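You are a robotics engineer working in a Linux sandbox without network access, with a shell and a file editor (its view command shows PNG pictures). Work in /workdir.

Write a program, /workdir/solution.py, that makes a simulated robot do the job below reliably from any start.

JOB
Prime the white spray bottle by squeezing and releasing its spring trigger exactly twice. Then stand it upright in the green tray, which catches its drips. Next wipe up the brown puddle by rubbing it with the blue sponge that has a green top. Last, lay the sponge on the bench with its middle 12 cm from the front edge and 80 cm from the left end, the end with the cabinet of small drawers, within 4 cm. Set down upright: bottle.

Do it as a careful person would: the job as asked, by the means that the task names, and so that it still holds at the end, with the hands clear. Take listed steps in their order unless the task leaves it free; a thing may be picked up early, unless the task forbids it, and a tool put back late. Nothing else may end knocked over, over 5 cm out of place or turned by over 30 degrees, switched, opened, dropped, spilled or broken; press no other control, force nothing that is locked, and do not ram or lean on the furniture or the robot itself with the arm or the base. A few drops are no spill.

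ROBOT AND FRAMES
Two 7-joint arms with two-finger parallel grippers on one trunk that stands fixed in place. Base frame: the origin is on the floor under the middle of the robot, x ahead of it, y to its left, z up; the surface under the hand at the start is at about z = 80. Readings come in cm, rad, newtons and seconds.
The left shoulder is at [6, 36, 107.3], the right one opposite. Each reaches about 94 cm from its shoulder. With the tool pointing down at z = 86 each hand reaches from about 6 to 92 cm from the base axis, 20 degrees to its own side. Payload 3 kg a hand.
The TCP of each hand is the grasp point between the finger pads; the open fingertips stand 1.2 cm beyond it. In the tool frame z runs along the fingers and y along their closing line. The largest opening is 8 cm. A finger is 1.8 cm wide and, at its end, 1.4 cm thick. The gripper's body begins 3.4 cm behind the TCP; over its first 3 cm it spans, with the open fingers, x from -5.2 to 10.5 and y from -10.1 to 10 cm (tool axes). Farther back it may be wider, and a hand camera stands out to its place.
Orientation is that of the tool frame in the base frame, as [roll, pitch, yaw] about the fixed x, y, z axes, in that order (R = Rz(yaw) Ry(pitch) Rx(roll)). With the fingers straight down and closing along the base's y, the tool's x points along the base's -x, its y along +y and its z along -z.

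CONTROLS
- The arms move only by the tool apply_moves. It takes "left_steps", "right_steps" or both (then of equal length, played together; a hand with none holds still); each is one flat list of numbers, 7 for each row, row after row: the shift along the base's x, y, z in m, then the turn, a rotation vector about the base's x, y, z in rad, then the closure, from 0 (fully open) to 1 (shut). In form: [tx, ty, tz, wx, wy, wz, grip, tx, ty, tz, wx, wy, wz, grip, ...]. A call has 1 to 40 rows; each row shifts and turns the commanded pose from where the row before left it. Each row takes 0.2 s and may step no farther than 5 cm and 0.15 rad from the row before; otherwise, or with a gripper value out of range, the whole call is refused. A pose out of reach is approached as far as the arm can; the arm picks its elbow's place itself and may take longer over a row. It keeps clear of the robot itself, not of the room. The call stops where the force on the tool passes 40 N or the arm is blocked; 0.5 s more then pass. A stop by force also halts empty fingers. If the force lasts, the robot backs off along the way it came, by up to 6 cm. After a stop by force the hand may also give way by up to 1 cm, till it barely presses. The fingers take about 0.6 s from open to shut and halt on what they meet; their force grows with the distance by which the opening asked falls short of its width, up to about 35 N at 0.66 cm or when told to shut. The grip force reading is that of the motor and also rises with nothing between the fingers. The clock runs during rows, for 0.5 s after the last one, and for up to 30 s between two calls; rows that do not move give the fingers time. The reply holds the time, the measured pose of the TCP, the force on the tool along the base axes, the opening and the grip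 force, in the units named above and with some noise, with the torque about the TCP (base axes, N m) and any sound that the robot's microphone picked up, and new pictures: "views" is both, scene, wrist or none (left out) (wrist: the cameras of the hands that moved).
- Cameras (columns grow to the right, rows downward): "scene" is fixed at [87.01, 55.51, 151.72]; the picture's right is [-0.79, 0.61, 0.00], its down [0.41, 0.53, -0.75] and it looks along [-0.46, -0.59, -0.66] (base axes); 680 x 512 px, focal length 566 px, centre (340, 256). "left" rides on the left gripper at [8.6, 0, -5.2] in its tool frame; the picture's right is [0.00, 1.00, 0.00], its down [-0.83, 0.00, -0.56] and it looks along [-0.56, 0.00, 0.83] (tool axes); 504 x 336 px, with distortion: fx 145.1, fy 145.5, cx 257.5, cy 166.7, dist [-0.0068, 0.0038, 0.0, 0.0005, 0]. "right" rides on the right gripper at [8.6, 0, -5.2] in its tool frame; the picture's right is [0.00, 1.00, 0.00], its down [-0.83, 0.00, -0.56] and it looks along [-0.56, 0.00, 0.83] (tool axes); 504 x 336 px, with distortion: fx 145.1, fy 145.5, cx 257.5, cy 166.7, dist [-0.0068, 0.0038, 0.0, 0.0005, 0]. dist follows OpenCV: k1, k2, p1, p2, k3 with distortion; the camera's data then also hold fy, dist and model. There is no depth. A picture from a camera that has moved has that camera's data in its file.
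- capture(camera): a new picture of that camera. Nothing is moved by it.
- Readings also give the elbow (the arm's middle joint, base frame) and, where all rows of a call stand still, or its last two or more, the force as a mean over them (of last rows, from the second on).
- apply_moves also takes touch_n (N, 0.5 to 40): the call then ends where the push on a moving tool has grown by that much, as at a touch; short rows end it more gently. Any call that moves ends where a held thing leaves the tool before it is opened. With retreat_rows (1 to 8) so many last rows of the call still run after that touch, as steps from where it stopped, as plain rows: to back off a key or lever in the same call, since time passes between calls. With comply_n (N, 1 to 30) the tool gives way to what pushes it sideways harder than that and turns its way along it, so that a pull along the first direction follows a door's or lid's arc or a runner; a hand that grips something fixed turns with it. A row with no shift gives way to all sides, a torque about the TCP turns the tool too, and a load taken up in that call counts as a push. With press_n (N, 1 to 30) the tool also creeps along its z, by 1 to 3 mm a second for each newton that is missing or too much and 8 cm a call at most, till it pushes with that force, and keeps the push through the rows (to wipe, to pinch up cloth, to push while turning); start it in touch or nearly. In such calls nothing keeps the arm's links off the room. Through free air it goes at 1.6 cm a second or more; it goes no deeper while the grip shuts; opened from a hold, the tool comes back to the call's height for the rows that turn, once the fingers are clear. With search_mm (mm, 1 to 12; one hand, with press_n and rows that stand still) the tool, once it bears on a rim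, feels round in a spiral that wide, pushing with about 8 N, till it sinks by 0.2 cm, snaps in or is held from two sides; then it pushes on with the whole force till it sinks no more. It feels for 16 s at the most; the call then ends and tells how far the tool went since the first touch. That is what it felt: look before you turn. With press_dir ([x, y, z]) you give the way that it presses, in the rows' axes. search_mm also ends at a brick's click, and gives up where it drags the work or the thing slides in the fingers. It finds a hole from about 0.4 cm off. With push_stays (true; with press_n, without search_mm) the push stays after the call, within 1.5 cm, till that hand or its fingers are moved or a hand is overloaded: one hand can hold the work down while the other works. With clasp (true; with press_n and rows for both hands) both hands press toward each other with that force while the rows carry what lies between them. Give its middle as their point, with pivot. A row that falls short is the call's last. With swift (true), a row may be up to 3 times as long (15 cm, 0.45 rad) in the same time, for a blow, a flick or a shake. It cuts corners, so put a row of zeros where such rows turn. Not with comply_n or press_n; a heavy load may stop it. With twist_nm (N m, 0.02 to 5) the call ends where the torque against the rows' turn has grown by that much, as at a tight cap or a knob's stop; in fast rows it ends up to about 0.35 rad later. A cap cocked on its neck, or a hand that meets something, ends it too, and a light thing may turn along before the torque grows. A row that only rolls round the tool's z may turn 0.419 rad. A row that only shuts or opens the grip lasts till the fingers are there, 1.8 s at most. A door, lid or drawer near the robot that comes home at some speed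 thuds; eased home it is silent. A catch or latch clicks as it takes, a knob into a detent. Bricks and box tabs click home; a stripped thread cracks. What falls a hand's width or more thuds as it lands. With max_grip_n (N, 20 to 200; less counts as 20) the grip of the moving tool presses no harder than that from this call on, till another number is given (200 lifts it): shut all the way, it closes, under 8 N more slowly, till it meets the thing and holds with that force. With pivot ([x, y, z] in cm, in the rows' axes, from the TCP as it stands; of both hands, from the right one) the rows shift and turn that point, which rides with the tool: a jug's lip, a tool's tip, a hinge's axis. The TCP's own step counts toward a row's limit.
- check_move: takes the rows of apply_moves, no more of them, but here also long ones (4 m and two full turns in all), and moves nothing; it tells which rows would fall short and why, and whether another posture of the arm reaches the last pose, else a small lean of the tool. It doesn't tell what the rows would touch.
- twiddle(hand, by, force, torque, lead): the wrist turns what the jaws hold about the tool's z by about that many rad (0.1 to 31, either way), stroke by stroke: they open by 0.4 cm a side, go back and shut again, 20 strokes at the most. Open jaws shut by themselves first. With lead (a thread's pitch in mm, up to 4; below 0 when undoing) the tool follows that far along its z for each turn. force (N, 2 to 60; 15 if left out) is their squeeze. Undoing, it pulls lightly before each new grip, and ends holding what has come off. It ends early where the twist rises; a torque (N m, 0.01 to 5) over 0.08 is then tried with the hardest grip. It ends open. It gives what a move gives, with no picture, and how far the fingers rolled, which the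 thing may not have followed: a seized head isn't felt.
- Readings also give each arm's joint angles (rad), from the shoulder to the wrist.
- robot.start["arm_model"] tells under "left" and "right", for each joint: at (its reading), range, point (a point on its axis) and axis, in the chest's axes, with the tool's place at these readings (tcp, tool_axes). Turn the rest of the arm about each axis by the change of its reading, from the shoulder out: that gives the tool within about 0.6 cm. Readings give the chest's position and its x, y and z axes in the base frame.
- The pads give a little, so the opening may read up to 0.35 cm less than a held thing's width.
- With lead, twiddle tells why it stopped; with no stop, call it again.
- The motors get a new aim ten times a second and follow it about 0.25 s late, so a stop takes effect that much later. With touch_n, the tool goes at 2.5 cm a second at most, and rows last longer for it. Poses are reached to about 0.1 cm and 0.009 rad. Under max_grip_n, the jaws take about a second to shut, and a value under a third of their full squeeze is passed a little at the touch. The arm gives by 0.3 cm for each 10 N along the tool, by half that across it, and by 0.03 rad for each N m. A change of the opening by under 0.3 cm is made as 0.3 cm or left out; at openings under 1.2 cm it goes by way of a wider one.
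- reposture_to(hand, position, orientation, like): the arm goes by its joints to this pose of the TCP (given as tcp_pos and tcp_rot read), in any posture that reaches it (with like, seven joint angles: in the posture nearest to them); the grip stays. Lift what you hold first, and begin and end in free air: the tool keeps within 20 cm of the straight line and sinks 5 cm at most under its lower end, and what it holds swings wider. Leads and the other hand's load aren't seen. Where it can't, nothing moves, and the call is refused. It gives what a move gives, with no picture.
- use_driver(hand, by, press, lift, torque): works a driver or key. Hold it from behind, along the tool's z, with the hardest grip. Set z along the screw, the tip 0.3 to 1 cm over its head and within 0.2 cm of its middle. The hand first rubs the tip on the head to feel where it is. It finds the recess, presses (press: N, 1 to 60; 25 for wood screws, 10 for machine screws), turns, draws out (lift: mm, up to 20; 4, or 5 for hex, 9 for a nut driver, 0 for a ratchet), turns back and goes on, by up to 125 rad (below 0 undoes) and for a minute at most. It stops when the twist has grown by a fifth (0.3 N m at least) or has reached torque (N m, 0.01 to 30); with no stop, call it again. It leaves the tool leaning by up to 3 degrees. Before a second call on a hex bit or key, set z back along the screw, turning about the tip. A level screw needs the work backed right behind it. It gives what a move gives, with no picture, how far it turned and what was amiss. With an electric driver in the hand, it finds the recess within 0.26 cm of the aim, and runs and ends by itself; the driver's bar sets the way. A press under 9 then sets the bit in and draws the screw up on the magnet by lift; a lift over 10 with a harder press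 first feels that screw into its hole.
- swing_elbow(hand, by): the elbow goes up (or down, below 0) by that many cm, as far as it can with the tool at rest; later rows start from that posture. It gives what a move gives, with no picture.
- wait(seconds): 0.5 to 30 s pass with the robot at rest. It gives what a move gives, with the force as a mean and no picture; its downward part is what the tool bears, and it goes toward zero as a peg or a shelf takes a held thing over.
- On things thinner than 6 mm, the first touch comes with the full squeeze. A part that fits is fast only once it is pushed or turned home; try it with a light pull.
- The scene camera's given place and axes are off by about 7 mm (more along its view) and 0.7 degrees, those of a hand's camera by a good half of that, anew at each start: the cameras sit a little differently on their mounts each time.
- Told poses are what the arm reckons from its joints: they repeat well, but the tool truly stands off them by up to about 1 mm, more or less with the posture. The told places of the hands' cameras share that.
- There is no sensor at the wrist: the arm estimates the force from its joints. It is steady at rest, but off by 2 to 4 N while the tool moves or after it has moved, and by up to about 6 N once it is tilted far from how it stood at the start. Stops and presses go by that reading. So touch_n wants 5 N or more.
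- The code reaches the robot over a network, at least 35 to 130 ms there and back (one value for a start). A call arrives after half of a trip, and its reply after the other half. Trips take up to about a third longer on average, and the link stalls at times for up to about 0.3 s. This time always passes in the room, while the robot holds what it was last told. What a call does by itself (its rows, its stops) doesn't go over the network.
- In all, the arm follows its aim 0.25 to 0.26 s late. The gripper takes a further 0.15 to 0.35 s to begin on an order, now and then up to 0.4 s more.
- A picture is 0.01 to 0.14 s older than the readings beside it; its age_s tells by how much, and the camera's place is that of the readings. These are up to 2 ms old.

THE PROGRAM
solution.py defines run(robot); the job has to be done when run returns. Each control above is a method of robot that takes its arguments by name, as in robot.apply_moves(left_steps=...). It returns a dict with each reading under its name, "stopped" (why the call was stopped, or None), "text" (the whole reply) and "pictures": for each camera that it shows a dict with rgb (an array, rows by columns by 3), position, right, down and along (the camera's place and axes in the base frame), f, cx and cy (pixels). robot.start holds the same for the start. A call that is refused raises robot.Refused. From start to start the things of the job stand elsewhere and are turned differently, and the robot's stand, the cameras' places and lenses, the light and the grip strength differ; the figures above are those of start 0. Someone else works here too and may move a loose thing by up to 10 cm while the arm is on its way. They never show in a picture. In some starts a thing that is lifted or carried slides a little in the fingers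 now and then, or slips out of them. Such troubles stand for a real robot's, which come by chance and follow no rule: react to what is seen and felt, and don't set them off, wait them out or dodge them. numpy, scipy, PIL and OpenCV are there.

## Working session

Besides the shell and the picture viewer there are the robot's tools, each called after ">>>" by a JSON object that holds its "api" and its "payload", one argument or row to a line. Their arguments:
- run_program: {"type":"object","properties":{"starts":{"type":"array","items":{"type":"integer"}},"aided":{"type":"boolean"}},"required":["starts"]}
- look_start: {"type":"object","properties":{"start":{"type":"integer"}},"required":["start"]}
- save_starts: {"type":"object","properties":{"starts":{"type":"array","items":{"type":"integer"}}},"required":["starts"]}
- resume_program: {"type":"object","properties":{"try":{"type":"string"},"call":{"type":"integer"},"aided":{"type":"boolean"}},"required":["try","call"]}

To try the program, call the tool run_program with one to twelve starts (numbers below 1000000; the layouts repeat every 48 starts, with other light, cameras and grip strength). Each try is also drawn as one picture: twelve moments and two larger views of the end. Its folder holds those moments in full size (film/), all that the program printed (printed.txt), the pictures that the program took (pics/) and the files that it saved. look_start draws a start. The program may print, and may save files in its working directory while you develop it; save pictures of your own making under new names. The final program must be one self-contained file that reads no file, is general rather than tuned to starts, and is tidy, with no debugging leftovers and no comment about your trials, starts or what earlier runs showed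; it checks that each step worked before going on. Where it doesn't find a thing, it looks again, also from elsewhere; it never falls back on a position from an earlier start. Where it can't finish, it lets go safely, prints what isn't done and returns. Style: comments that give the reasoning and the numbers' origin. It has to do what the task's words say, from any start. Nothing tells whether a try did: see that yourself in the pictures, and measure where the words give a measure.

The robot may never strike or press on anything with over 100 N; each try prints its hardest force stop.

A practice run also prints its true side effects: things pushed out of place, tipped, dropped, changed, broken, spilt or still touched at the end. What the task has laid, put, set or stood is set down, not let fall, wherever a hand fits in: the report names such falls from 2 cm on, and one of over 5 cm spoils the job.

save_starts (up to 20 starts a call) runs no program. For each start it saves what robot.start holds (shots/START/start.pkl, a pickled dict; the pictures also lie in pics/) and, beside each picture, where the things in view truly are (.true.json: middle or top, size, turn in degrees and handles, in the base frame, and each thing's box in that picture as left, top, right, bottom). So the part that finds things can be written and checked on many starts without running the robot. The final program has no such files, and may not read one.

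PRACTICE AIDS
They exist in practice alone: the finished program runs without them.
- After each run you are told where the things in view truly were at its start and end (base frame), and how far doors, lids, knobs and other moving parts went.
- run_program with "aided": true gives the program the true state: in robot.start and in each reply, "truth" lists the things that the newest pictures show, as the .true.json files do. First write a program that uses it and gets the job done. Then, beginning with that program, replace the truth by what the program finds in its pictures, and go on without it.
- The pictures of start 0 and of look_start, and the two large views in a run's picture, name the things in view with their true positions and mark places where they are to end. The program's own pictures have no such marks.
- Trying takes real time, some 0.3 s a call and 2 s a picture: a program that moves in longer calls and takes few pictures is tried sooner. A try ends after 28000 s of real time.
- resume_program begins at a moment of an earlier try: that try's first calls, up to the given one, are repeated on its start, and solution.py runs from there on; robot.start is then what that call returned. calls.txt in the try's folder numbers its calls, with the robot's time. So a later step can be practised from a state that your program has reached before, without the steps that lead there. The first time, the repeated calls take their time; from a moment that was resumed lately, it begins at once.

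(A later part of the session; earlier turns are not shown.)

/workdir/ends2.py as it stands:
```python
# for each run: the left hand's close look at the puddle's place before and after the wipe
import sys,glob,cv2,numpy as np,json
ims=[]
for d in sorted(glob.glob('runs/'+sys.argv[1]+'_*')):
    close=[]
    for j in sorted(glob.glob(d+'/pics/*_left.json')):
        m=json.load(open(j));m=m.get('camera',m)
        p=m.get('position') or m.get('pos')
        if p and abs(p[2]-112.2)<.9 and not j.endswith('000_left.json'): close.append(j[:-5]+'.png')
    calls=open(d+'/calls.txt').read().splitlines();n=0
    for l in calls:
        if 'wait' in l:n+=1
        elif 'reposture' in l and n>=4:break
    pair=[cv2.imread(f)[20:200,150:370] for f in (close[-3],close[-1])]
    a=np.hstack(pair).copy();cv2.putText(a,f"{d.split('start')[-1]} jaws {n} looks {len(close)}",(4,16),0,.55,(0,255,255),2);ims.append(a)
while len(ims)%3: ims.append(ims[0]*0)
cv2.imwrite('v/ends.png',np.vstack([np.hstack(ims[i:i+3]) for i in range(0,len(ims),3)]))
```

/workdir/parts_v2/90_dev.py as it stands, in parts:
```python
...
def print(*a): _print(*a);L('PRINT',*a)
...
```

>>> {"api": "run_program", "payload": {
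  "starts": [1451,1459,1460,1461,1462,1464,1465,1466,1467,1469,1470,1471]
}}

```text
start 1451: the program ran to its end; ended at 238 s after 152 calls; force stops 0; side effects: none; picture: runs/027_start1451/film.png
truly, at the start (base frame, cm): bench cleaner bottle trigger middle [57.6, -30.2, 98.0], turned to -0.0 degrees (shut 0.0, open 20.0); bench cleaner bottle middle [58.1, -27.1, 91.2], turned 79.0 degrees; passed parts tray top [68.1, -52.9, 80.3], turned -70.0 degrees; sponge middle [67.0, 20.0, 81.6]; workbench front strip top [62.5, 20.0, 80.0], turned -90.0 degrees; power bank middle [81.1, 23.7, 80.7], turned -85.0 degrees; cable tie middle [81.6, 11.5, 80.2], turned 91.0 degrees; motor wire middle [87.1, 23.9, 80.3]; motor wire middle [87.8, 24.1, 80.4]; servo lead middle [86.7, 13.7, 80.3]; number two micro servo middle [88.5, 19.8, 80.6], turned -39.0 degrees; big speed controller middle [88.5, 27.9, 80.5], turned -63.0 degrees; small nylon gear middle [83.0, 42.0, 80.4], turned -90.0 degrees; signal lead middle [92.7, 26.7, 80.3]; number one micro servo middle [93.7, 20.0, 80.6], turned -40.0 degrees; switch lead middle [93.4, 25.1, 80.4]
truly, at the end (base frame, cm): bench cleaner bottle trigger middle [69.4, -56.0, 98.4], turned to -0.0 degrees (shut 0.0, open 20.0); bench cleaner bottle middle [68.3, -53.1, 91.6], turned 110.0 degrees; passed parts tray top [68.1, -52.9, 80.3], turned -70.0 degrees; sponge middle [62.1, 30.6, 81.6]; workbench front strip top [62.5, 20.0, 80.0], turned -90.0 degrees; power bank middle [81.1, 23.7, 80.7], turned -85.0 degrees
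truly, parts that move: bench cleaner bottle trigger turns from 0 (shut) to 20 (open) degrees: -0 at the start, -0 to 20 on the way, -0 at the end; number two servo shaft turns from -90 (shut) to 90 (open) degrees: 20 at the start, 20 to 20 on the way, 20 at the end
Done.

start 1459: the program ran to its end; ended at 194 s after 122 calls; force stops 0; side effects: none; picture: runs/027_start1459/film.png
truly, at the start (base frame, cm): bench cleaner bottle trigger middle [58.7, -16.2, 98.0], turned to -0.0 degrees (shut 0.0, open 20.0); bench cleaner bottle middle [61.8, -16.7, 91.2], turned -9.0 degrees; passed parts tray top [64.7, -32.6, 80.3], turned 110.0 degrees; sponge middle [71.5, 19.2, 81.6]; workbench front strip top [67.5, 20.0, 80.0], turned -90.0 degrees; power bank middle [86.1, 23.7, 80.7], turned -85.0 degrees; cable tie middle [86.6, 11.5, 80.2], turned 91.0 degrees; passed parts tray middle [64.7, -32.6, 81.1], turned 110.0 degrees; servo lead middle [91.7, 13.7, 80.3]; number two micro servo middle [93.5, 19.8, 80.6], turned -39.0 degrees; big speed controller middle [93.5, 27.9, 80.5], turned -63.0 degrees; small nylon gear middle [88.0, 42.0, 80.4], turned -90.0 degrees; splitter board middle [86.5, -2.5, 80.4], turned -102.0 degrees; battery lead middle [97.4, 27.7, 80.2]; signal lead middle [97.7, 26.7, 80.3]; switch lead middle [98.4, 25.1, 80.4]
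truly, at the end (base frame, cm): bench cleaner bottle trigger middle [63.6, -29.6, 98.4], turned to -0.0 degrees (shut 0.0, open 20.0); bench cleaner bottle middle [64.6, -32.5, 91.6], turned -70.0 degrees; passed parts tray top [64.7, -32.6, 80.3], turned 110.0 degrees; sponge middle [66.9, 30.2, 81.6]; workbench front strip top [67.5, 20.0, 80.0], turned -90.0 degrees
truly, parts that move: bench cleaner bottle trigger turns from 0 (shut) to 20 (open) degrees: -0 at the start, -0 to 20 on the way, -0 at the end
Done.

start 1460: the program ran to its end; ended at 197 s after 127 calls; force stops 0; side effects: none; picture: runs/027_start1460/film.png
truly, at the start (base frame, cm): bench cleaner bottle trigger middle [75.9, -21.6, 98.0], turned to -0.0 degrees (shut 0.0, open 20.0); bench cleaner bottle middle [75.9, -18.6, 91.2], turned 90.0 degrees; passed parts tray top [67.4, -49.1, 80.3], turned 107.0 degrees; sponge middle [73.1, 21.4, 81.6]; workbench front strip top [67.5, 20.0, 80.0], turned -90.0 degrees; cable tie middle [86.6, 11.5, 80.2], turned 91.0 degrees; power bank middle [86.1, 23.7, 80.7], turned -85.0 degrees; passed parts tray middle [67.4, -49.1, 81.1], turned 107.0 degrees
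truly, at the end (base frame, cm): bench cleaner bottle trigger middle [68.5, -52.4, 98.4], turned to -0.0 degrees (shut 0.0, open 20.0); bench cleaner bottle middle [67.6, -49.5, 91.6], turned 108.0 degrees; passed parts tray top [67.4, -49.1, 80.3], turned 107.0 degrees; sponge middle [67.0, 30.2, 81.6]; workbench front strip top [67.5, 20.0, 80.0], turned -90.0 degrees
truly, parts that move: bench cleaner bottle trigger turns from 0 (shut) to 20 (open) degrees: -0 at the start, -0 to 20 on the way, -0 at the end
Done.

start 1461: the program ran to its end; ended at 274 s after 172 calls; force stops 0; side effects: none; picture: runs/027_start1461/film.png
truly, at the start (base frame, cm): bench cleaner bottle trigger middle [79.3, -15.8, 98.0], turned to -0.0 degrees (shut 0.0, open 20.0); bench cleaner bottle middle [80.2, -18.7, 91.2], turned -73.0 degrees; passed parts tray top [69.0, -25.2, 80.3], turned 86.0 degrees; sponge middle [77.0, 20.0, 81.6]; workbench front strip top [72.5, 20.0, 80.0], turned -90.0 degrees; power bank middle [91.1, 23.7, 80.7], turned -85.0 degrees; cable tie middle [91.6, 11.5, 80.2], turned 91.0 degrees; servo lead middle [96.7, 13.7, 80.3]
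truly, at the end (base frame, cm): bench cleaner bottle trigger middle [68.9, -28.6, 98.4], turned to -0.0 degrees (shut 0.0, open 20.0); bench cleaner bottle middle [69.0, -25.5, 91.6], turned 87.0 degrees; passed parts tray top [69.0, -25.2, 80.3], turned 86.0 degrees; sponge middle [72.1, 29.0, 81.6]; workbench front strip top [72.5, 20.0, 80.0], turned -90.0 degrees
truly, parts that move: bench cleaner bottle trigger turns from 0 (shut) to 20 (open) degrees: -0 at the start, -0 to 20 on the way, -0 at the end; number two servo shaft turns from -90 (shut) to 90 (open) degrees: 20 at the start, 20 to 20 on the way, 20 at the end
While standing the bottle in the tray: the bottle has slid in the fingers and needs a new grip
Done.

start 1462: the program ran to its end; ended at 189 s after 118 calls; force stops 0; side effects: none; picture: runs/027_start1462/film.png
truly, at the start (base frame, cm): bench cleaner bottle trigger middle [80.1, -23.4, 98.0], turned to -0.0 degrees (shut 0.0, open 20.0); bench cleaner bottle middle [77.6, -21.6, 91.2], turned 145.0 degrees; passed parts tray top [72.0, -39.8, 80.3], turned -38.0 degrees; sponge middle [72.0, 20.0, 81.6]; workbench front strip top [67.5, 20.0, 80.0], turned -90.0 degrees; cable tie middle [86.6, 11.5, 80.2], turned 91.0 degrees
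truly, at the end (base frame, cm): bench cleaner bottle trigger middle [74.7, -41.7, 98.4], turned to -0.0 degrees (shut 0.0, open 20.0); bench cleaner bottle middle [72.3, -39.8, 91.6], turned 141.0 degrees; passed parts tray top [72.0, -39.8, 80.3], turned -38.0 degrees; sponge middle [67.0, 29.4, 81.6]; workbench front strip top [67.5, 20.0, 80.0], turned -90.0 degrees
truly, parts that move: bench cleaner bottle trigger turns from 0 (shut) to 20 (open) degrees: -0 at the start, -0 to 20 on the way, -0 at the end; soldering station switch turns from 0 (shut) to 24 (open) degrees: -0 at the start, -0 to -0 on the way, -0 at the end
Done.

start 1464: the program ran to its end; ended at 193 s after 125 calls; force stops 0; side effects: none; picture: runs/027_start1464/film.png
truly, at the start (base frame, cm): bench cleaner bottle trigger middle [65.1, -4.5, 98.0], turned to -0.0 degrees (shut 0.0, open 20.0); bench cleaner bottle middle [68.1, -5.2, 91.2], turned -13.0 degrees; passed parts tray top [71.0, -28.6, 80.3], turned -99.0 degrees; sponge middle [70.2, 14.7, 81.6]; workbench front strip top [67.5, 15.0, 80.0], turned -90.0 degrees; passed parts tray middle [71.0, -28.6, 81.1], turned -99.0 degrees; power bank middle [86.1, 18.7, 80.7], turned -85.0 degrees; cable tie middle [86.6, 6.5, 80.2], turned 91.0 degrees
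truly, at the end (base frame, cm): bench cleaner bottle trigger middle [70.5, -31.8, 98.4], turned to -0.0 degrees (shut 0.0, open 20.0); bench cleaner bottle middle [71.0, -28.8, 91.6], turned 81.0 degrees; passed parts tray top [71.0, -28.6, 80.3], turned -99.0 degrees; sponge middle [67.0, 25.7, 81.6]; workbench front strip top [67.5, 15.0, 80.0], turned -90.0 degrees
truly, parts that move: bench cleaner bottle trigger turns from 0 (shut) to 20 (open) degrees: -0 at the start, -0 to 20 on the way, -0 at the end
Done.

start 1465: the program ran to its end; ended at 193 s after 122 calls; force stops 0; side effects: none; picture: runs/027_start1465/film.png
truly, at the start (base frame, cm): bench cleaner bottle trigger middle [73.2, -8.1, 98.0], turned to -0.0 degrees (shut 0.0, open 20.0); bench cleaner bottle middle [70.2, -8.7, 91.2], turned -167.0 degrees; passed parts tray top [70.3, -32.6, 80.3], turned 142.0 degrees; sponge middle [77.9, 16.1, 81.6]; workbench front strip top [72.5, 15.0, 80.0], turned -90.0 degrees; passed parts tray middle [70.3, -32.6, 81.1], turned 142.0 degrees; wire offcut middle [90.0, -26.1, 80.1], turned -80.0 degrees
truly, at the end (base frame, cm): bench cleaner bottle trigger middle [73.1, -34.9, 98.4], turned to -0.0 degrees (shut 0.0, open 20.0); bench cleaner bottle middle [70.6, -33.0, 91.6], turned 142.0 degrees; passed parts tray top [70.3, -32.6, 80.3], turned 142.0 degrees; sponge middle [71.9, 24.6, 81.6]; workbench front strip top [72.5, 15.0, 80.0], turned -90.0 degrees
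truly, parts that move: bench cleaner bottle trigger turns from 0 (shut) to 20 (open) degrees: -0 at the start, -0 to 20 on the way, -0 at the end
Done.

start 1466: the program ran to its end; ended at 198 s after 124 calls; force stops 0; side effects: none; picture: runs/027_start1466/film.png
truly, at the start (base frame, cm): bench cleaner bottle trigger middle [54.2, -17.1, 98.0], turned to -0.0 degrees (shut 0.0, open 20.0); bench cleaner bottle middle [53.8, -20.2, 91.2], turned -98.0 degrees; passed parts tray top [67.6, -29.6, 80.3], turned 112.0 degrees; sponge middle [67.3, 13.8, 81.6]; workbench front strip top [62.5, 15.0, 80.0], turned -90.0 degrees; passed parts tray middle [67.6, -29.6, 81.1], turned 112.0 degrees; power bank middle [81.1, 18.7, 80.7], turned -85.0 degrees; wire offcut middle [80.0, -26.1, 80.1], turned -80.0 degrees; cable tie middle [81.6, 6.5, 80.2], turned 91.0 degrees; splitter board middle [81.5, -7.5, 80.4], turned -102.0 degrees; wire offcut middle [83.5, -28.1, 80.1], turned -30.0 degrees
truly, at the end (base frame, cm): bench cleaner bottle trigger middle [66.5, -26.7, 98.4], turned to -0.0 degrees (shut 0.0, open 20.0); bench cleaner bottle middle [67.6, -29.6, 91.6], turned -68.0 degrees; passed parts tray top [67.6, -29.6, 80.3], turned 112.0 degrees; sponge middle [62.3, 24.8, 81.6]; workbench front strip top [62.5, 15.0, 80.0], turned -90.0 degrees; power bank middle [81.1, 18.7, 80.7], turned -85.0 degrees
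truly, parts that move: bench cleaner bottle trigger turns from 0 (shut) to 20 (open) degrees: -0 at the start, -0 to 20 on the way, -0 at the end; number two servo shaft turns from -90 (shut) to 90 (open) degrees: 20 at the start, 20 to 20 on the way, 20 at the end
Done.

start 1467: the program ran to its end; ended at 187 s after 126 calls; force stops 0; side effects: none; picture: runs/027_start1467/film.png
truly, at the start (base frame, cm): bench cleaner bottle trigger middle [66.7, -10.3, 98.0], turned to -0.0 degrees (shut 0.0, open 20.0); bench cleaner bottle middle [68.4, -7.7, 91.2], turned 57.0 degrees; passed parts tray top [54.2, -38.6, 80.3], turned -87.0 degrees; sponge middle [68.9, 20.2, 81.6]; workbench front strip top [62.5, 20.0, 80.0], turned -90.0 degrees; passed parts tray middle [54.2, -38.6, 81.1], turned -87.0 degrees; splitter board middle [81.5, -2.5, 80.4], turned -102.0 degrees; power bank middle [81.1, 23.7, 80.7], turned -85.0 degrees
truly, at the end (base frame, cm): bench cleaner bottle trigger middle [54.5, -42.1, 98.4], turned to -0.0 degrees (shut 0.0, open 20.0); bench cleaner bottle middle [54.4, -39.1, 91.6], turned 93.0 degrees; passed parts tray top [54.2, -38.6, 80.3], turned -87.0 degrees; sponge middle [62.3, 29.7, 81.6]; workbench front strip top [62.5, 20.0, 80.0], turned -90.0 degrees; power bank middle [81.1, 23.7, 80.7], turned -85.0 degrees
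truly, parts that move: bench cleaner bottle trigger turns from 0 (shut) to 20 (open) degrees: -0 at the start, -0 to 20 on the way, -0 at the end
Done.

start 1469: the program ran to its end; ended at 249 s after 166 calls; force stops 0; side effects: none; picture: runs/027_start1469/film.png
truly, at the start (base frame, cm): bench cleaner bottle trigger middle [63.3, -10.0, 98.0], turned to -0.0 degrees (shut 0.0, open 20.0); bench cleaner bottle middle [65.2, -7.6, 91.2], turned 53.0 degrees; passed parts tray top [70.2, -38.8, 80.3], turned 123.0 degrees; sponge middle [72.0, 25.0, 81.6]; workbench front strip top [67.5, 25.0, 80.0], turned -90.0 degrees; power bank middle [86.1, 28.7, 80.7], turned -85.0 degrees; cable tie middle [86.6, 16.5, 80.2], turned 91.0 degrees; small nylon gear middle [88.0, 47.0, 80.4], turned -90.0 degrees; passed parts tray middle [70.2, -38.8, 81.1], turned 123.0 degrees; big speed controller middle [93.5, 32.9, 80.5], turned -63.0 degrees; number two micro servo middle [93.5, 24.8, 80.6], turned -39.0 degrees; servo lead middle [91.7, 18.7, 80.3]; signal lead middle [97.7, 31.7, 80.3]; number one micro servo middle [98.7, 24.9, 80.6], turned -40.0 degrees
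truly, at the end (base frame, cm): bench cleaner bottle trigger middle [72.0, -41.5, 98.4], turned to -0.0 degrees (shut 0.0, open 20.0); bench cleaner bottle middle [70.4, -39.0, 91.6], turned 123.0 degrees; passed parts tray top [70.2, -38.8, 80.3], turned 123.0 degrees; sponge middle [67.0, 34.9, 81.6]; workbench front strip top [67.5, 25.0, 80.0], turned -90.0 degrees
truly, parts that move: bench cleaner bottle trigger turns from 0 (shut) to 20 (open) degrees: -0 at the start, -0 to 20 on the way, -0 at the end; number two servo shaft turns from -90 (shut) to 90 (open) degrees: 20 at the start, 20 to 20 on the way, 20 at the end
While standing the bottle in the tray: the bottle has slid in the fingers and needs a new grip
While standing the bottle in the tray: the bottle has slid in the fingers and needs a new grip
Done.

start 1470: the program ran to its end; ended at 281 s after 170 calls; force stops 0; side effects: none; picture: runs/027_start1470/film.png
truly, at the start (base frame, cm): bench cleaner bottle trigger middle [73.2, 6.1, 98.0], turned to -0.0 degrees (shut 0.0, open 20.0); bench cleaner bottle middle [70.1, 5.7, 91.2], turned -172.0 degrees; passed parts tray top [64.4, -44.8, 80.3], turned 157.0 degrees; sponge middle [67.0, 25.0, 81.6]; workbench front strip top [62.5, 25.0, 80.0], turned -90.0 degrees; power bank middle [81.1, 28.7, 80.7], turned -85.0 degrees; splitter board middle [81.5, 2.5, 80.4], turned -102.0 degrees; passed parts tray middle [64.4, -44.8, 81.1], turned 157.0 degrees; small nylon gear middle [83.0, 47.0, 80.4], turned -90.0 degrees; brass standoff middle [79.7, 53.3, 80.2], turned -50.0 degrees; cable tie middle [81.6, 16.5, 80.2], turned 91.0 degrees
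truly, at the end (base frame, cm): bench cleaner bottle trigger middle [67.7, -45.9, 98.4], turned to -0.0 degrees (shut 0.0, open 20.0); bench cleaner bottle middle [64.8, -44.7, 91.6], turned 157.0 degrees; passed parts tray top [64.4, -44.8, 80.3], turned 157.0 degrees; sponge middle [62.2, 34.2, 81.6]; workbench front strip top [62.5, 25.0, 80.0], turned -90.0 degrees; cable tie middle [81.6, 16.5, 80.2], turned 91.0 degrees
truly, parts that move: bench cleaner bottle trigger turns from 0 (shut) to 20 (open) degrees: -0 at the start, -0 to 20 on the way, -0 at the end; number two servo shaft turns from -90 (shut) to 90 (open) degrees: 20 at the start, 20 to 20 on the way, 20 at the end
While standing the bottle in the tray: the bottle has slid in the fingers and needs a new grip
While standing the bottle in the tray: the bottle has slid in the fingers and needs a new grip
Done.

start 1471: the program ran to its end; ended at 195 s after 123 calls; force stops 0; side effects: none; picture: runs/027_start1471/film.png
truly, at the start (base frame, cm): bench cleaner bottle trigger middle [63.5, -24.7, 98.0], turned to -0.0 degrees (shut 0.0, open 20.0); bench cleaner bottle middle [62.1, -27.4, 91.2], turned -117.0 degrees; passed parts tray top [59.8, -52.2, 80.3], turned 174.0 degrees; sponge middle [67.0, 15.0, 81.6]; workbench front strip top [62.5, 15.0, 80.0], turned -90.0 degrees; passed parts tray middle [59.8, -52.2, 81.1], turned 174.0 degrees; power bank middle [81.1, 18.7, 80.7], turned -84.0 degrees; cable tie middle [81.6, 6.5, 80.2], turned 91.0 degrees; soldering iron middle [92.3, -38.0, 84.0], turned -90.0 degrees; splitter board middle [81.5, -7.5, 80.4], turned -102.0 degrees
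truly, at the end (base frame, cm): bench cleaner bottle trigger middle [62.8, -52.7, 98.4], turned to -0.0 degrees (shut 0.0, open 20.0); bench cleaner bottle middle [59.7, -52.3, 91.6], turned 173.0 degrees; passed parts tray top [59.8, -52.2, 80.3], turned 173.0 degrees; sponge middle [61.6, 25.6, 81.6]; workbench front strip top [62.5, 15.0, 80.0], turned -90.0 degrees; passed parts tray middle [59.8, -52.2, 81.1], turned 173.0 degrees; power bank middle [81.1, 18.7, 80.7], turned -84.0 degrees
truly, parts that move: bench cleaner bottle trigger turns from 0 (shut) to 20 (open) degrees: -0 at the start, -0 to 20 on the way, -0 at the end
Done.
```

```bash
cd /workdir && python3 ends2.py 027 && python3 - <<'EOF'
import glob,json,cv2,numpy as np
rows=[]
for d in ('runs/027_start1461','runs/027_start1469','runs/027_start1470'):
    calls=[l.split() for l in open(d+'/calls.txt')]
    pics=sorted(glob.glob(d+'/pics/*.png'))[3:]
    waits=0;k=0;seq=[];cur=None
    for c in calls:
        if c[-1]=='wait':
            waits+=1
            if waits>4 and waits%2: cur=[]
            elif cur is not None: seq.append(cur);cur=None
        if c[-1]=='capture':
            if cur is not None: cur.append(pics[k])
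            k+=1
    seq=[s for s in seq if s]
    print(d,[len(s) for s in seq])
    for s in seq[:-1]:
        im=[cv2.resize(cv2.imread(f)[60:336,150:365],None,fx=.9,fy=.9) for f in (s[0],s[-1])]
        a=np.hstack(im).copy();cv2.putText(a,d[-4:]+' first | last of %d'%len(s),(3,14),0,.5,(0,255,255),1);rows.append(a)
while len(rows)%3: rows.append(rows[0]*0)
cv2.imwrite('v/a.png',np.vstack([np.hstack(rows[i:i+3]) for i in range(0,len(rows),3)]))
EOF
```

```text
runs/027_start1461 [3, 5]
runs/027_start1469 [2, 3, 5]
runs/027_start1470 [4, 3, 5]
```

View /workdir/v/a.png

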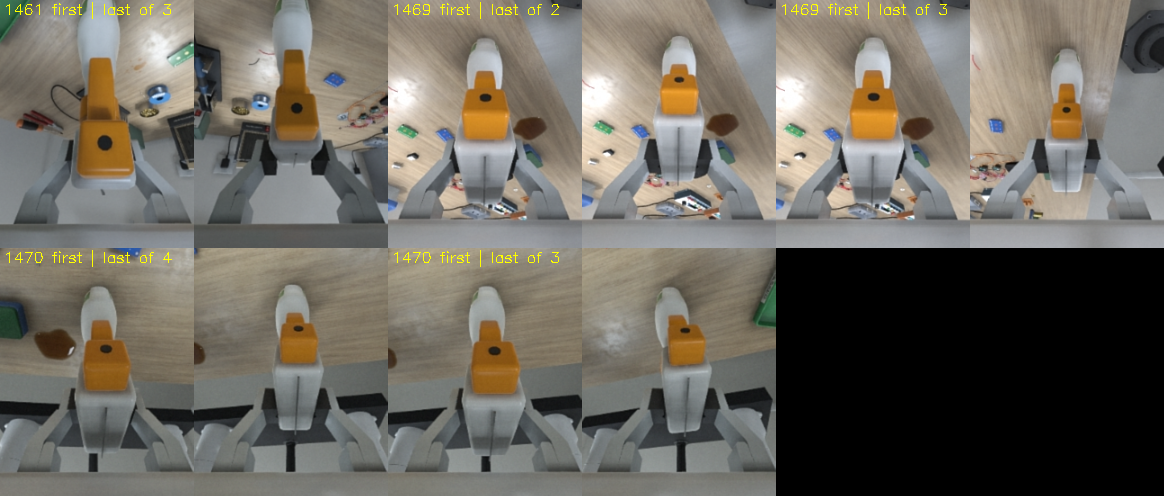

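View /workdir/v/ends.png

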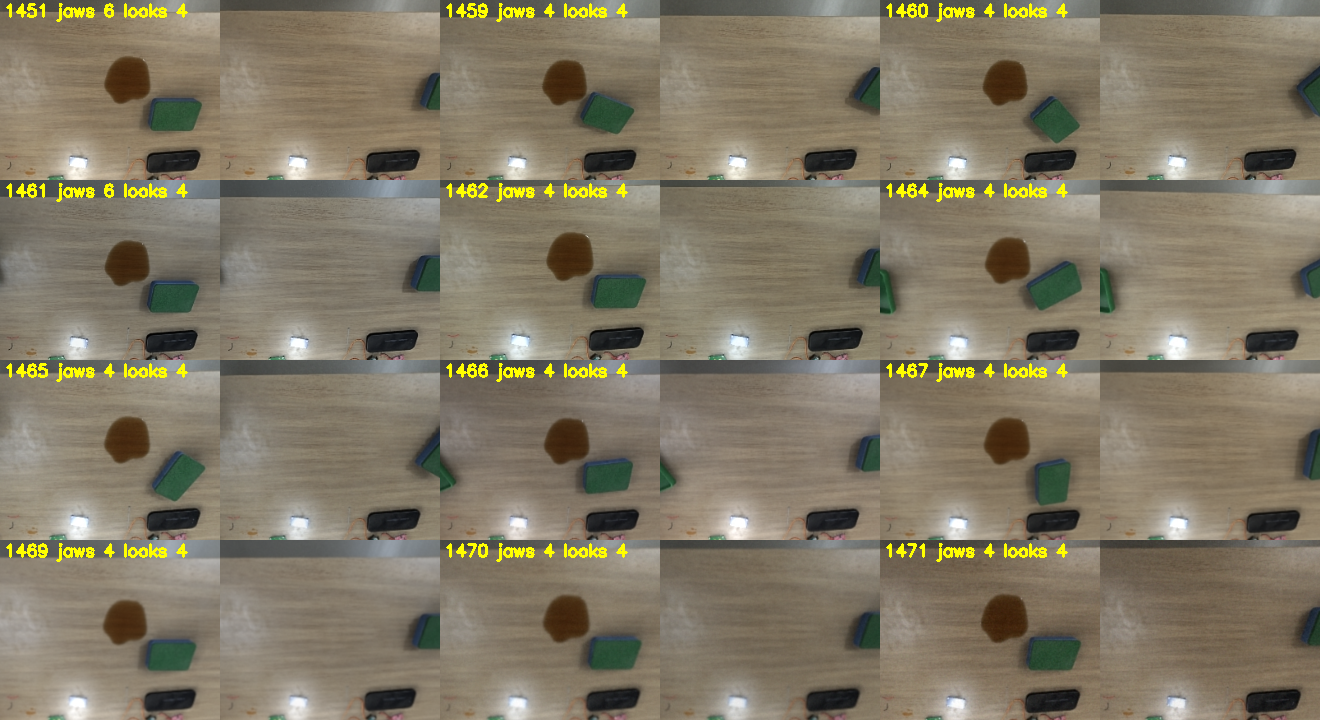

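```bash
cd /workdir && cat > jaws.py <<'EOF'
# jaw orders (W) between changes of posture (|) in each run
import sys,glob,re
for d in sorted(glob.glob('runs/'+sys.argv[1]+'_*')):
    s=''.join('W' if 'wait' in l else '|' if 'reposture' in l else '' for l in open(d+'/calls.txt'))
    print(d.split('start')[-1],[len(g) for g in re.findall('W+',s)],end='; ')
print()
EOF
python3 jaws.py 027; python3 jaws.py 024; python3 jaws.py 023
```

```text
1451 [2, 4, 2, 2]; 1459 [4, 2, 2]; 1460 [4, 2, 2]; 1461 [2, 4, 2, 2, 2]; 1462 [4, 2, 2]; 1464 [4, 2, 2]; 1465 [4, 2, 2]; 1466 [4, 2, 2]; 1467 [4, 2, 2]; 1469 [4, 2, 2, 2, 2]; 1470 [4, 2, 2, 2, 2]; 1471 [4, 2, 2]; 
1009 [2, 4, 2, 2]; 1010 [4, 2, 2, 2]; 1011 [4, 2, 2]; 1012 [2, 4, 2, 2]; 1014 [4, 2, 2]; 1015 [2, 4, 2, 2]; 1017 [4, 2, 2]; 1019 [4]; 1020 [4, 2, 2]; 1022 [4, 2, 2]; 1024 [4, 2, 2]; 1025 [4, 2, 2, 2]; 
200 [4, 2, 2, 2]; 205 [4, 2, 2]; 210 [4, 2, 2]; 215 [4, 2, 2, 2, 2]; 220 [4, 2, 2]; 225 [4, 2, 2]; 230 [4, 2, 2]; 235 [4, 2, 2]; 240 [4, 2, 2]; 245 [4, 2, 2]; 250 [4, 2, 2]; 255 [4, 2, 2]; 
```

View /workdir/runs/027_start1451/film.png

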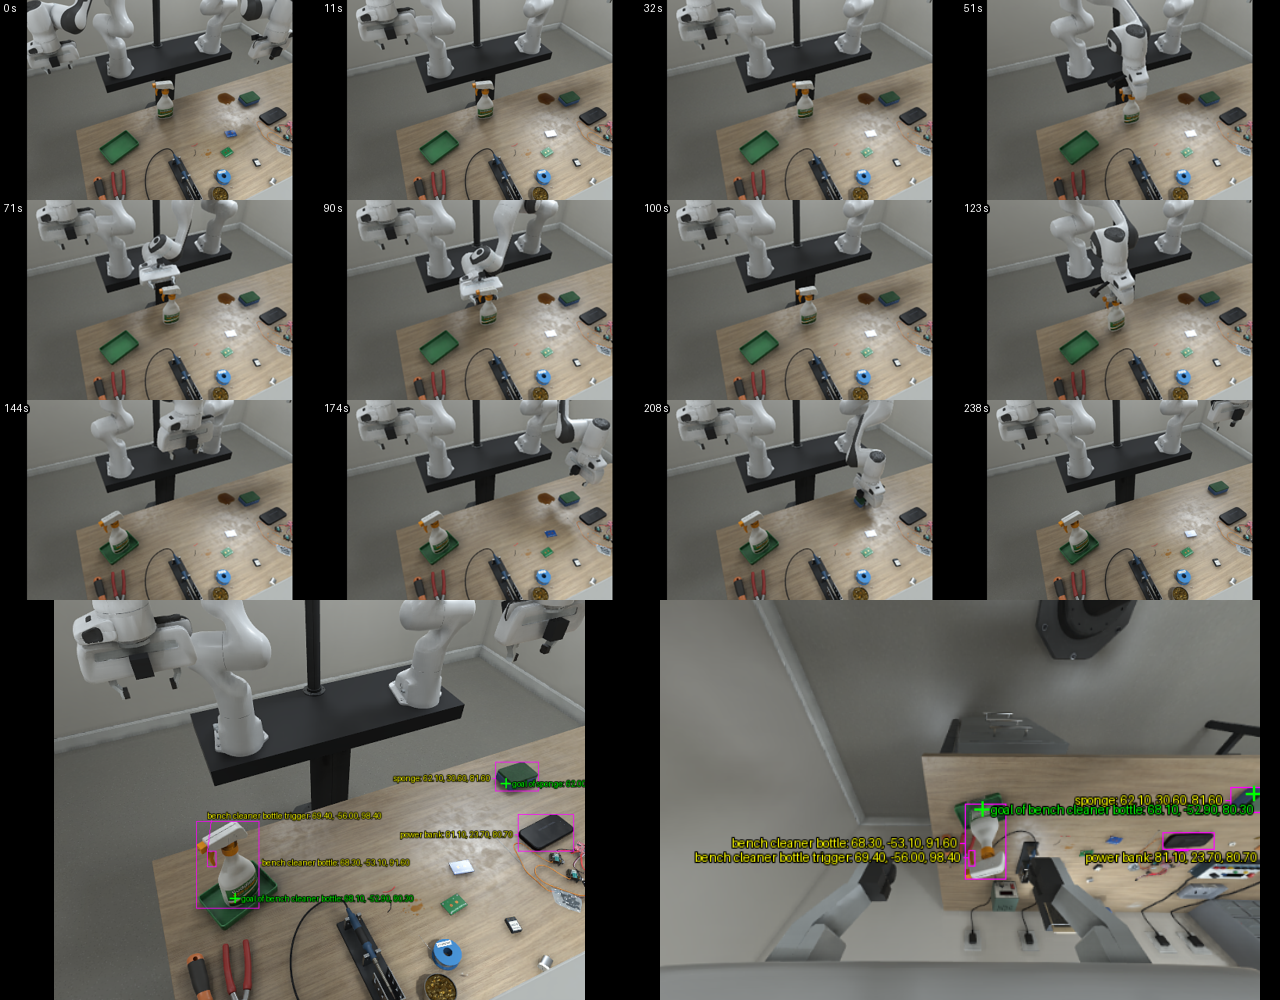

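>>> {"api": "run_program", "payload": {
  "starts": [4832,4834,4835,4836,4837,4839,4840,4841,4842,4844,4845,4846]
}}

```text
start 4832: the program ran to its end; ended at 217 s after 130 calls; force stops 0; side effects: none; picture: runs/028_start4832/film.png
truly, at the start (base frame, cm): bench cleaner bottle trigger middle [86.8, 2.3, 98.0], turned to -0.0 degrees (shut 0.0, open 20.0); bench cleaner bottle middle [83.8, 1.4, 91.2], turned -164.0 degrees; passed parts tray top [72.8, -56.0, 80.3], turned 69.0 degrees; sponge middle [77.0, 15.0, 81.6]; workbench front strip top [72.5, 15.0, 80.0], turned -90.0 degrees; passed parts tray middle [72.8, -56.0, 81.1], turned 69.0 degrees
truly, at the end (base frame, cm): bench cleaner bottle trigger middle [71.5, -59.0, 98.4], turned to -0.0 degrees (shut 0.0, open 20.0); bench cleaner bottle middle [72.5, -56.2, 91.6], turned 70.0 degrees; passed parts tray top [72.8, -56.0, 80.3], turned 69.0 degrees; sponge middle [71.9, 24.8, 81.6]; workbench front strip top [72.5, 15.0, 80.0], turned -90.0 degrees
truly, parts that move: bench cleaner bottle trigger turns from 0 (shut) to 20 (open) degrees: -0 at the start, -0 to 20 on the way, -0 at the end; number two servo shaft turns from -90 (shut) to 90 (open) degrees: 20 at the start, 20 to 20 on the way, 20 at the end
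Done.

start 4834: the program ran to its end; ended at 196 s after 126 calls; force stops 0; side effects: none; picture: runs/028_start4834/film.png
truly, at the start (base frame, cm): bench cleaner bottle trigger middle [57.6, 4.4, 98.0], turned to -0.0 degrees (shut 0.0, open 20.0); bench cleaner bottle middle [58.9, 1.7, 91.2], turned -64.0 degrees; passed parts tray top [71.6, -18.7, 80.3], turned 81.0 degrees; sponge middle [67.0, 25.0, 81.6]; workbench front strip top [62.5, 25.0, 80.0], turned -90.0 degrees; passed parts tray middle [71.6, -18.7, 81.1], turned 81.0 degrees; soldering iron middle [92.3, -28.0, 84.0], turned -90.0 degrees; splitter board middle [81.5, 2.5, 80.4], turned -102.0 degrees; splitter board middle [89.0, -5.0, 80.4], turned -82.0 degrees; iron stand middle [93.0, -28.0, 82.5], turned -90.0 degrees; power bank middle [81.1, 28.7, 80.7], turned -84.0 degrees; iron cord middle [89.1, -38.2, 80.8]; solder reel middle [96.7, -13.9, 81.2], turned -100.0 degrees; cable tie middle [81.6, 16.5, 80.2], turned 91.0 degrees
truly, at the end (base frame, cm): bench cleaner bottle trigger middle [71.0, -21.9, 98.4], turned to -0.0 degrees (shut 0.0, open 20.0); bench cleaner bottle middle [71.5, -18.9, 91.6], turned 81.0 degrees; passed parts tray top [71.6, -18.7, 80.3], turned 81.0 degrees; sponge middle [62.1, 34.2, 81.6]; workbench front strip top [62.5, 25.0, 80.0], turned -90.0 degrees
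truly, parts that move: bench cleaner bottle trigger turns from 0 (shut) to 20 (open) degrees: -0 at the start, -0 to 20 on the way, -0 at the end; soldering station switch turns from 0 (shut) to 24 (open) degrees: -0 at the start, -0 to -0 on the way, -0 at the end; number two servo shaft turns from -90 (shut) to 90 (open) degrees: 20 at the start, 20 to 20 on the way, 20 at the end
Done.

start 4835: the program ran to its end; ended at 212 s after 128 calls; force stops 0; side effects: none; picture: runs/028_start4835/film.png
truly, at the start (base frame, cm): bench cleaner bottle trigger middle [62.9, -8.2, 98.0], turned to -0.0 degrees (shut 0.0, open 20.0); bench cleaner bottle middle [59.9, -7.5, 91.2], turned 167.0 degrees; passed parts tray top [73.8, -40.3, 80.3], turned -176.0 degrees; sponge middle [72.0, 20.0, 81.6]; workbench front strip top [67.5, 20.0, 80.0], turned -90.0 degrees; power bank middle [86.1, 23.7, 80.7], turned -85.0 degrees; passed parts tray middle [73.8, -40.3, 81.1], turned -176.0 degrees; small nylon gear middle [88.0, 42.0, 80.4], turned -90.0 degrees; cable tie middle [86.6, 11.5, 80.2], turned 91.0 degrees; big speed controller middle [93.5, 27.9, 80.5], turned -63.0 degrees; wire offcut middle [85.0, -21.1, 80.1], turned -80.0 degrees
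truly, at the end (base frame, cm): bench cleaner bottle trigger middle [77.3, -40.0, 98.4], turned to -0.0 degrees (shut 0.0, open 20.0); bench cleaner bottle middle [74.2, -40.3, 91.6], turned -176.0 degrees; passed parts tray top [73.8, -40.3, 80.3], turned -176.0 degrees; sponge middle [67.0, 29.4, 81.6]; workbench front strip top [67.5, 20.0, 80.0], turned -90.0 degrees
truly, parts that move: bench cleaner bottle trigger turns from 0 (shut) to 20 (open) degrees: -0 at the start, -0 to 20 on the way, -0 at the end; number two servo shaft turns from -90 (shut) to 90 (open) degrees: 20 at the start, 20 to 20 on the way, 20 at the end
Done.

start 4836: the program ran to its end; ended at 207 s after 125 calls; force stops 0; side effects: none; picture: runs/028_start4836/film.png
truly, at the start (base frame, cm): bench cleaner bottle trigger middle [76.5, -4.0, 98.0], turned to -0.0 degrees (shut 0.0, open 20.0); bench cleaner bottle middle [74.5, -6.3, 91.2], turned -132.0 degrees; passed parts tray top [76.3, -22.9, 80.3], turned -129.0 degrees; sponge middle [75.9, 19.2, 81.6]; workbench front strip top [72.5, 20.0, 80.0], turned -90.0 degrees; passed parts tray middle [76.3, -22.9, 81.1], turned -129.0 degrees; power bank middle [91.1, 23.7, 80.7], turned -85.0 degrees
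truly, at the end (base frame, cm): bench cleaner bottle trigger middle [74.0, -25.5, 98.4], turned to -0.0 degrees (shut 0.0, open 20.0); bench cleaner bottle middle [76.0, -23.1, 91.6], turned 51.0 degrees; passed parts tray top [76.3, -22.9, 80.3], turned -129.0 degrees; sponge middle [72.0, 30.1, 81.6]; workbench front strip top [72.5, 20.0, 80.0], turned -90.0 degrees
truly, parts that move: bench cleaner bottle trigger turns from 0 (shut) to 20 (open) degrees: -0 at the start, -0 to 20 on the way, -0 at the end
Done.

start 4837: the program ran to its end; ended at 199 s after 122 calls; force stops 0; side effects: none; picture: runs/028_start4837/film.png
truly, at the start (base frame, cm): bench cleaner bottle trigger middle [80.9, -0.1, 98.0], turned to -0.0 degrees (shut 0.0, open 20.0); bench cleaner bottle middle [78.1, 1.1, 91.2], turned 157.0 degrees; passed parts tray top [71.2, -32.5, 80.3], turned 51.0 degrees; sponge middle [73.6, 16.0, 81.6]; workbench front strip top [67.5, 15.0, 80.0], turned -90.0 degrees; passed parts tray middle [71.2, -32.5, 81.1], turned 51.0 degrees; wire offcut middle [85.0, -26.1, 80.1], turned -80.0 degrees; splitter board middle [86.5, -7.5, 80.4], turned -102.0 degrees; wire offcut middle [88.5, -28.1, 80.1], turned -30.0 degrees; brass standoff middle [84.7, 43.3, 80.2], turned -50.0 degrees; small nylon gear middle [88.0, 37.0, 80.4], turned -90.0 degrees; power bank middle [86.1, 18.7, 80.7], turned -85.0 degrees; splitter board middle [94.0, -15.0, 80.4], turned -82.0 degrees
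truly, at the end (base frame, cm): bench cleaner bottle trigger middle [69.1, -34.8, 98.4], turned to -0.0 degrees (shut 0.0, open 20.0); bench cleaner bottle middle [71.0, -32.4, 91.6], turned 51.0 degrees; passed parts tray top [71.2, -32.5, 80.3], turned 51.0 degrees; sponge middle [67.2, 25.0, 81.6]; workbench front strip top [67.5, 15.0, 80.0], turned -90.0 degrees
truly, parts that move: bench cleaner bottle trigger turns from 0 (shut) to 20 (open) degrees: -0 at the start, -0 to 20 on the way, -0 at the end
Done.

start 4839: the program ran to its end; ended at 246 s after 153 calls; force stops 0; side effects: none; picture: runs/028_start4839/film.png
truly, at the start (base frame, cm): bench cleaner bottle trigger middle [59.1, -3.2, 98.0], turned to -0.0 degrees (shut 0.0, open 20.0); bench cleaner bottle middle [60.9, -5.7, 91.2], turned -54.0 degrees; passed parts tray top [64.4, -50.1, 80.3], turned 103.0 degrees; sponge middle [72.7, 18.4, 81.6]; workbench front strip top [67.5, 20.0, 80.0], turned -90.0 degrees; passed parts tray middle [64.4, -50.1, 81.1], turned 103.0 degrees; power bank middle [86.1, 23.7, 80.7], turned -84.0 degrees; cable tie middle [86.6, 11.5, 80.2], turned 91.0 degrees
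truly, at the end (base frame, cm): bench cleaner bottle trigger middle [63.8, -46.6, 98.4], turned to -0.0 degrees (shut 0.0, open 20.0); bench cleaner bottle middle [64.5, -49.6, 91.6], turned -77.0 degrees; passed parts tray top [64.4, -50.1, 80.3], turned 103.0 degrees; sponge middle [67.0, 29.7, 81.6]; workbench front strip top [67.5, 20.0, 80.0], turned -90.0 degrees
truly, parts that move: bench cleaner bottle trigger turns from 0 (shut) to 20 (open) degrees: -0 at the start, -0 to 20 on the way, -0 at the end
Done.

start 4840: the program ran to its end; ended at 249 s after 153 calls; force stops 0; side effects: none; picture: runs/028_start4840/film.png
truly, at the start (base frame, cm): bench cleaner bottle trigger middle [54.8, -13.8, 98.0], turned to -0.0 degrees (shut 0.0, open 20.0); bench cleaner bottle middle [53.9, -10.9, 91.2], turned 108.0 degrees; passed parts tray top [56.1, -42.8, 80.3], turned -123.0 degrees; sponge middle [67.0, 20.0, 81.6]; workbench front strip top [62.5, 20.0, 80.0], turned -90.0 degrees; passed parts tray middle [56.1, -42.8, 81.1], turned -123.0 degrees; wire offcut middle [80.0, -21.1, 80.1], turned -80.0 degrees; power bank middle [81.1, 23.7, 80.7], turned -85.0 degrees; soldering iron middle [92.3, -33.0, 84.0], turned -90.0 degrees; cable tie middle [81.6, 11.5, 80.2], turned 91.0 degrees; motor wire middle [87.1, 23.9, 80.3]; motor wire middle [87.8, 24.1, 80.4]; small nylon gear middle [83.0, 42.0, 80.4], turned -90.0 degrees; splitter board middle [81.5, -2.5, 80.4], turned -102.0 degrees; big speed controller middle [88.5, 27.9, 80.5], turned -63.0 degrees; number two micro servo middle [88.5, 19.8, 80.6], turned -39.0 degrees
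truly, at the end (base frame, cm): bench cleaner bottle trigger middle [54.1, -45.4, 98.4], turned to -0.0 degrees (shut 0.0, open 20.0); bench cleaner bottle middle [55.8, -42.8, 91.6], turned 57.0 degrees; passed parts tray top [56.1, -42.8, 80.3], turned -123.0 degrees; sponge middle [61.7, 30.8, 81.6]; workbench front strip top [62.5, 20.0, 80.0], turned -90.0 degrees; passed parts tray middle [56.1, -42.8, 81.1], turned -123.0 degrees; power bank middle [81.1, 23.7, 80.7], turned -85.0 degrees
truly, parts that move: bench cleaner bottle trigger turns from 0 (shut) to 20 (open) degrees: -0 at the start, -0 to 20 on the way, -0 at the end; number two servo shaft turns from -90 (shut) to 90 (open) degrees: 20 at the start, 20 to 20 on the way, 20 at the end
Done.

start 4841: the program ran to its end; ended at 237 s after 144 calls; force stops 0; side effects: none; picture: runs/028_start4841/film.png
truly, at the start (base frame, cm): bench cleaner bottle trigger middle [77.4, 0.5, 98.0], turned to -0.0 degrees (shut 0.0, open 20.0); bench cleaner bottle middle [74.7, -1.0, 91.2], turned -151.0 degrees; passed parts tray top [72.4, -33.3, 80.3], turned -66.0 degrees; sponge middle [72.0, 20.0, 81.6]; workbench front strip top [67.5, 20.0, 80.0], turned -90.0 degrees; passed parts tray middle [72.4, -33.3, 81.1], turned -66.0 degrees; power bank middle [86.1, 23.7, 80.7], turned -85.0 degrees; small nylon gear middle [88.0, 42.0, 80.4], turned -90.0 degrees; cable tie middle [86.6, 11.5, 80.2], turned 91.0 degrees
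truly, at the end (base frame, cm): bench cleaner bottle trigger middle [73.8, -36.5, 98.4], turned to -0.0 degrees (shut 0.0, open 20.0); bench cleaner bottle middle [72.6, -33.7, 91.6], turned 114.0 degrees; passed parts tray top [72.4, -33.3, 80.3], turned -66.0 degrees; sponge middle [67.0, 28.9, 81.6]; workbench front strip top [67.5, 20.0, 80.0], turned -90.0 degrees
truly, parts that move: bench cleaner bottle trigger turns from 0 (shut) to 20 (open) degrees: -0 at the start, -0 to 20 on the way, -0 at the end; number two servo shaft turns from -90 (shut) to 90 (open) degrees: 20 at the start, 20 to 20 on the way, 20 at the end
While standing the bottle in the tray: the bottle has slid in the fingers and needs a new grip
Done.

start 4842: the program ran to its end; ended at 193 s after 128 calls; force stops 0; side effects: none; picture: runs/028_start4842/film.png
truly, at the start (base frame, cm): bench cleaner bottle trigger middle [55.3, -10.3, 98.0], turned to -0.0 degrees (shut 0.0, open 20.0); bench cleaner bottle middle [58.4, -10.5, 91.2], turned -5.0 degrees; passed parts tray top [59.6, -52.4, 80.3], turned 159.0 degrees; sponge middle [67.6, 20.9, 81.6]; workbench front strip top [62.5, 20.0, 80.0], turned -90.0 degrees; power bank middle [81.1, 23.7, 80.7], turned -85.0 degrees; cable tie middle [81.6, 11.5, 80.2], turned 91.0 degrees; soldering iron middle [92.3, -33.0, 84.0], turned -90.0 degrees; small nylon gear middle [83.0, 42.0, 80.4], turned -90.0 degrees; big speed controller middle [88.5, 27.9, 80.5], turned -63.0 degrees; brass standoff middle [79.7, 48.3, 80.2], turned -50.0 degrees; number two micro servo middle [88.5, 19.8, 80.6], turned -39.0 degrees; splitter board middle [81.5, -2.5, 80.4], turned -102.0 degrees; servo lead middle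 [86.7, 13.7, 80.3]; passed parts tray middle [59.6, -52.4, 81.1], turned 159.0 degrees; splitter board middle [89.0, -10.0, 80.4], turned -82.0 degrees
truly, at the end (base frame, cm): bench cleaner bottle trigger middle [56.4, -51.3, 98.4], turned to -0.0 degrees (shut 0.0, open 20.0); bench cleaner bottle middle [59.3, -52.4, 91.6], turned -21.0 degrees; passed parts tray top [59.6, -52.4, 80.3], turned 159.0 degrees; sponge middle [61.9, 29.4, 81.6]; workbench front strip top [62.5, 20.0, 80.0], turned -90.0 degrees; passed parts tray middle [59.6, -52.4, 81.1], turned 159.0 degrees; power bank middle [81.1, 23.7, 80.7], turned -85.0 degrees
truly, parts that move: bench cleaner bottle trigger turns from 0 (shut) to 20 (open) degrees: -0 at the start, -0 to 20 on the way, -0 at the end; number two servo shaft turns from -90 (shut) to 90 (open) degrees: 20 at the start, 20 to 20 on the way, 20 at the end
Done.

start 4844: the program ran to its end; ended at 192 s after 124 calls; force stops 0; side effects: none; picture: runs/028_start4844/film.png
truly, at the start (base frame, cm): bench cleaner bottle trigger middle [84.8, -2.4, 98.0], turned to -0.0 degrees (shut 0.0, open 20.0); bench cleaner bottle middle [84.1, -5.4, 91.2], turned -103.0 degrees; passed parts tray top [69.3, -27.5, 80.3], turned 36.0 degrees; sponge middle [77.5, 23.2, 81.6]; workbench front strip top [72.5, 25.0, 80.0], turned -90.0 degrees; passed parts tray middle [69.3, -27.5, 81.1], turned 36.0 degrees; power bank middle [91.1, 28.7, 80.7], turned -85.0 degrees
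truly, at the end (base frame, cm): bench cleaner bottle trigger middle [71.8, -25.8, 98.4], turned to -0.0 degrees (shut 0.0, open 20.0); bench cleaner bottle middle [69.3, -27.6, 91.6], turned -145.0 degrees; passed parts tray top [69.3, -27.5, 80.3], turned 36.0 degrees; sponge middle [72.3, 35.2, 81.6]; workbench front strip top [72.5, 25.0, 80.0], turned -90.0 degrees
truly, parts that move: bench cleaner bottle trigger turns from 0 (shut) to 20 (open) degrees: -0 at the start, -0 to 20 on the way, -0 at the end
Done.

start 4845: the program ran to its end; ended at 200 s after 124 calls; force stops 0; side effects: none; picture: runs/028_start4845/film.png
truly, at the start (base frame, cm): bench cleaner bottle trigger middle [64.1, -6.4, 98.0], turned to -0.0 degrees (shut 0.0, open 20.0); bench cleaner bottle middle [66.3, -4.2, 91.2], turned 45.0 degrees; passed parts tray top [69.5, -47.2, 80.3], turned 128.0 degrees; sponge middle [77.0, 25.0, 81.6]; workbench front strip top [72.5, 25.0, 80.0], turned -90.0 degrees; passed parts tray middle [69.5, -47.2, 81.1], turned 128.0 degrees; power bank middle [91.1, 28.7, 80.7], turned -85.0 degrees; cable tie middle [91.6, 16.5, 80.2], turned 91.0 degrees; wire offcut middle [93.5, -18.1, 80.1], turned -30.0 degrees
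truly, at the end (base frame, cm): bench cleaner bottle trigger middle [71.7, -49.8, 98.4], turned to -0.0 degrees (shut 0.0, open 20.0); bench cleaner bottle middle [69.8, -47.4, 91.6], turned 128.0 degrees; passed parts tray top [69.5, -47.2, 80.3], turned 128.0 degrees; sponge middle [71.8, 34.5, 81.6]; workbench front strip top [72.5, 25.0, 80.0], turned -90.0 degrees
truly, parts that move: bench cleaner bottle trigger turns from 0 (shut) to 20 (open) degrees: -0 at the start, -0 to 20 on the way, -0 at the end
Done.

start 4846: the program ran to its end; ended at 195 s after 123 calls; force stops 0; side effects: none; picture: runs/028_start4846/film.png
truly, at the start (base frame, cm): bench cleaner bottle trigger middle [60.4, -9.1, 98.0], turned to -0.0 degrees (shut 0.0, open 20.0); bench cleaner bottle middle [61.2, -6.1, 91.2], turned 75.0 degrees; passed parts tray top [73.6, -19.6, 80.3], turned 14.0 degrees; sponge middle [72.0, 27.0, 81.6]; workbench front strip top [67.5, 25.0, 80.0], turned -90.0 degrees; passed parts tray middle [73.6, -19.6, 81.1], turned 14.0 degrees; wire offcut middle [85.0, -16.1, 80.1], turned -80.0 degrees; power bank middle [86.1, 28.7, 80.7], turned -85.0 degrees; wire offcut middle [88.5, -18.1, 80.1], turned -30.0 degrees; cable tie middle [86.6, 16.5, 80.2], turned 91.0 degrees; splitter board middle [86.5, 2.5, 80.4], turned -102.0 degrees
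truly, at the end (base frame, cm): bench cleaner bottle trigger middle [70.2, -20.4, 98.4], turned to -0.0 degrees (shut 0.0, open 20.0); bench cleaner bottle middle [73.2, -19.7, 91.6], turned 13.0 degrees; passed parts tray top [73.6, -19.6, 80.3], turned 14.0 degrees; sponge middle [67.0, 35.0, 81.6]; workbench front strip top [67.5, 25.0, 80.0], turned -90.0 degrees
truly, parts that move: bench cleaner bottle trigger turns from 0 (shut) to 20 (open) degrees: -0 at the start, -0 to 20 on the way, -0 at the end; number two servo shaft turns from -90 (shut) to 90 (open) degrees: 20 at the start, 20 to 20 on the way, 20 at the end
Done.
```

```bash
cd /workdir && python3 ends2.py 028 && cp v/ends.png v/ends028.png && python3 ends2.py 024 2>/dev/null; python3 jaws.py 028
```

```text
4832 [4, 2, 2]; 4834 [4, 2, 2]; 4835 [4, 2, 2]; 4836 [4, 2, 2]; 4837 [4, 2, 2]; 4839 [2, 4, 2, 2]; 4840 [2, 4, 2, 2]; 4841 [4, 2, 2, 2]; 4842 [4, 2, 2]; 4844 [4, 2, 2]; 4845 [4, 2, 2]; 4846 [4, 2, 2]; 
```

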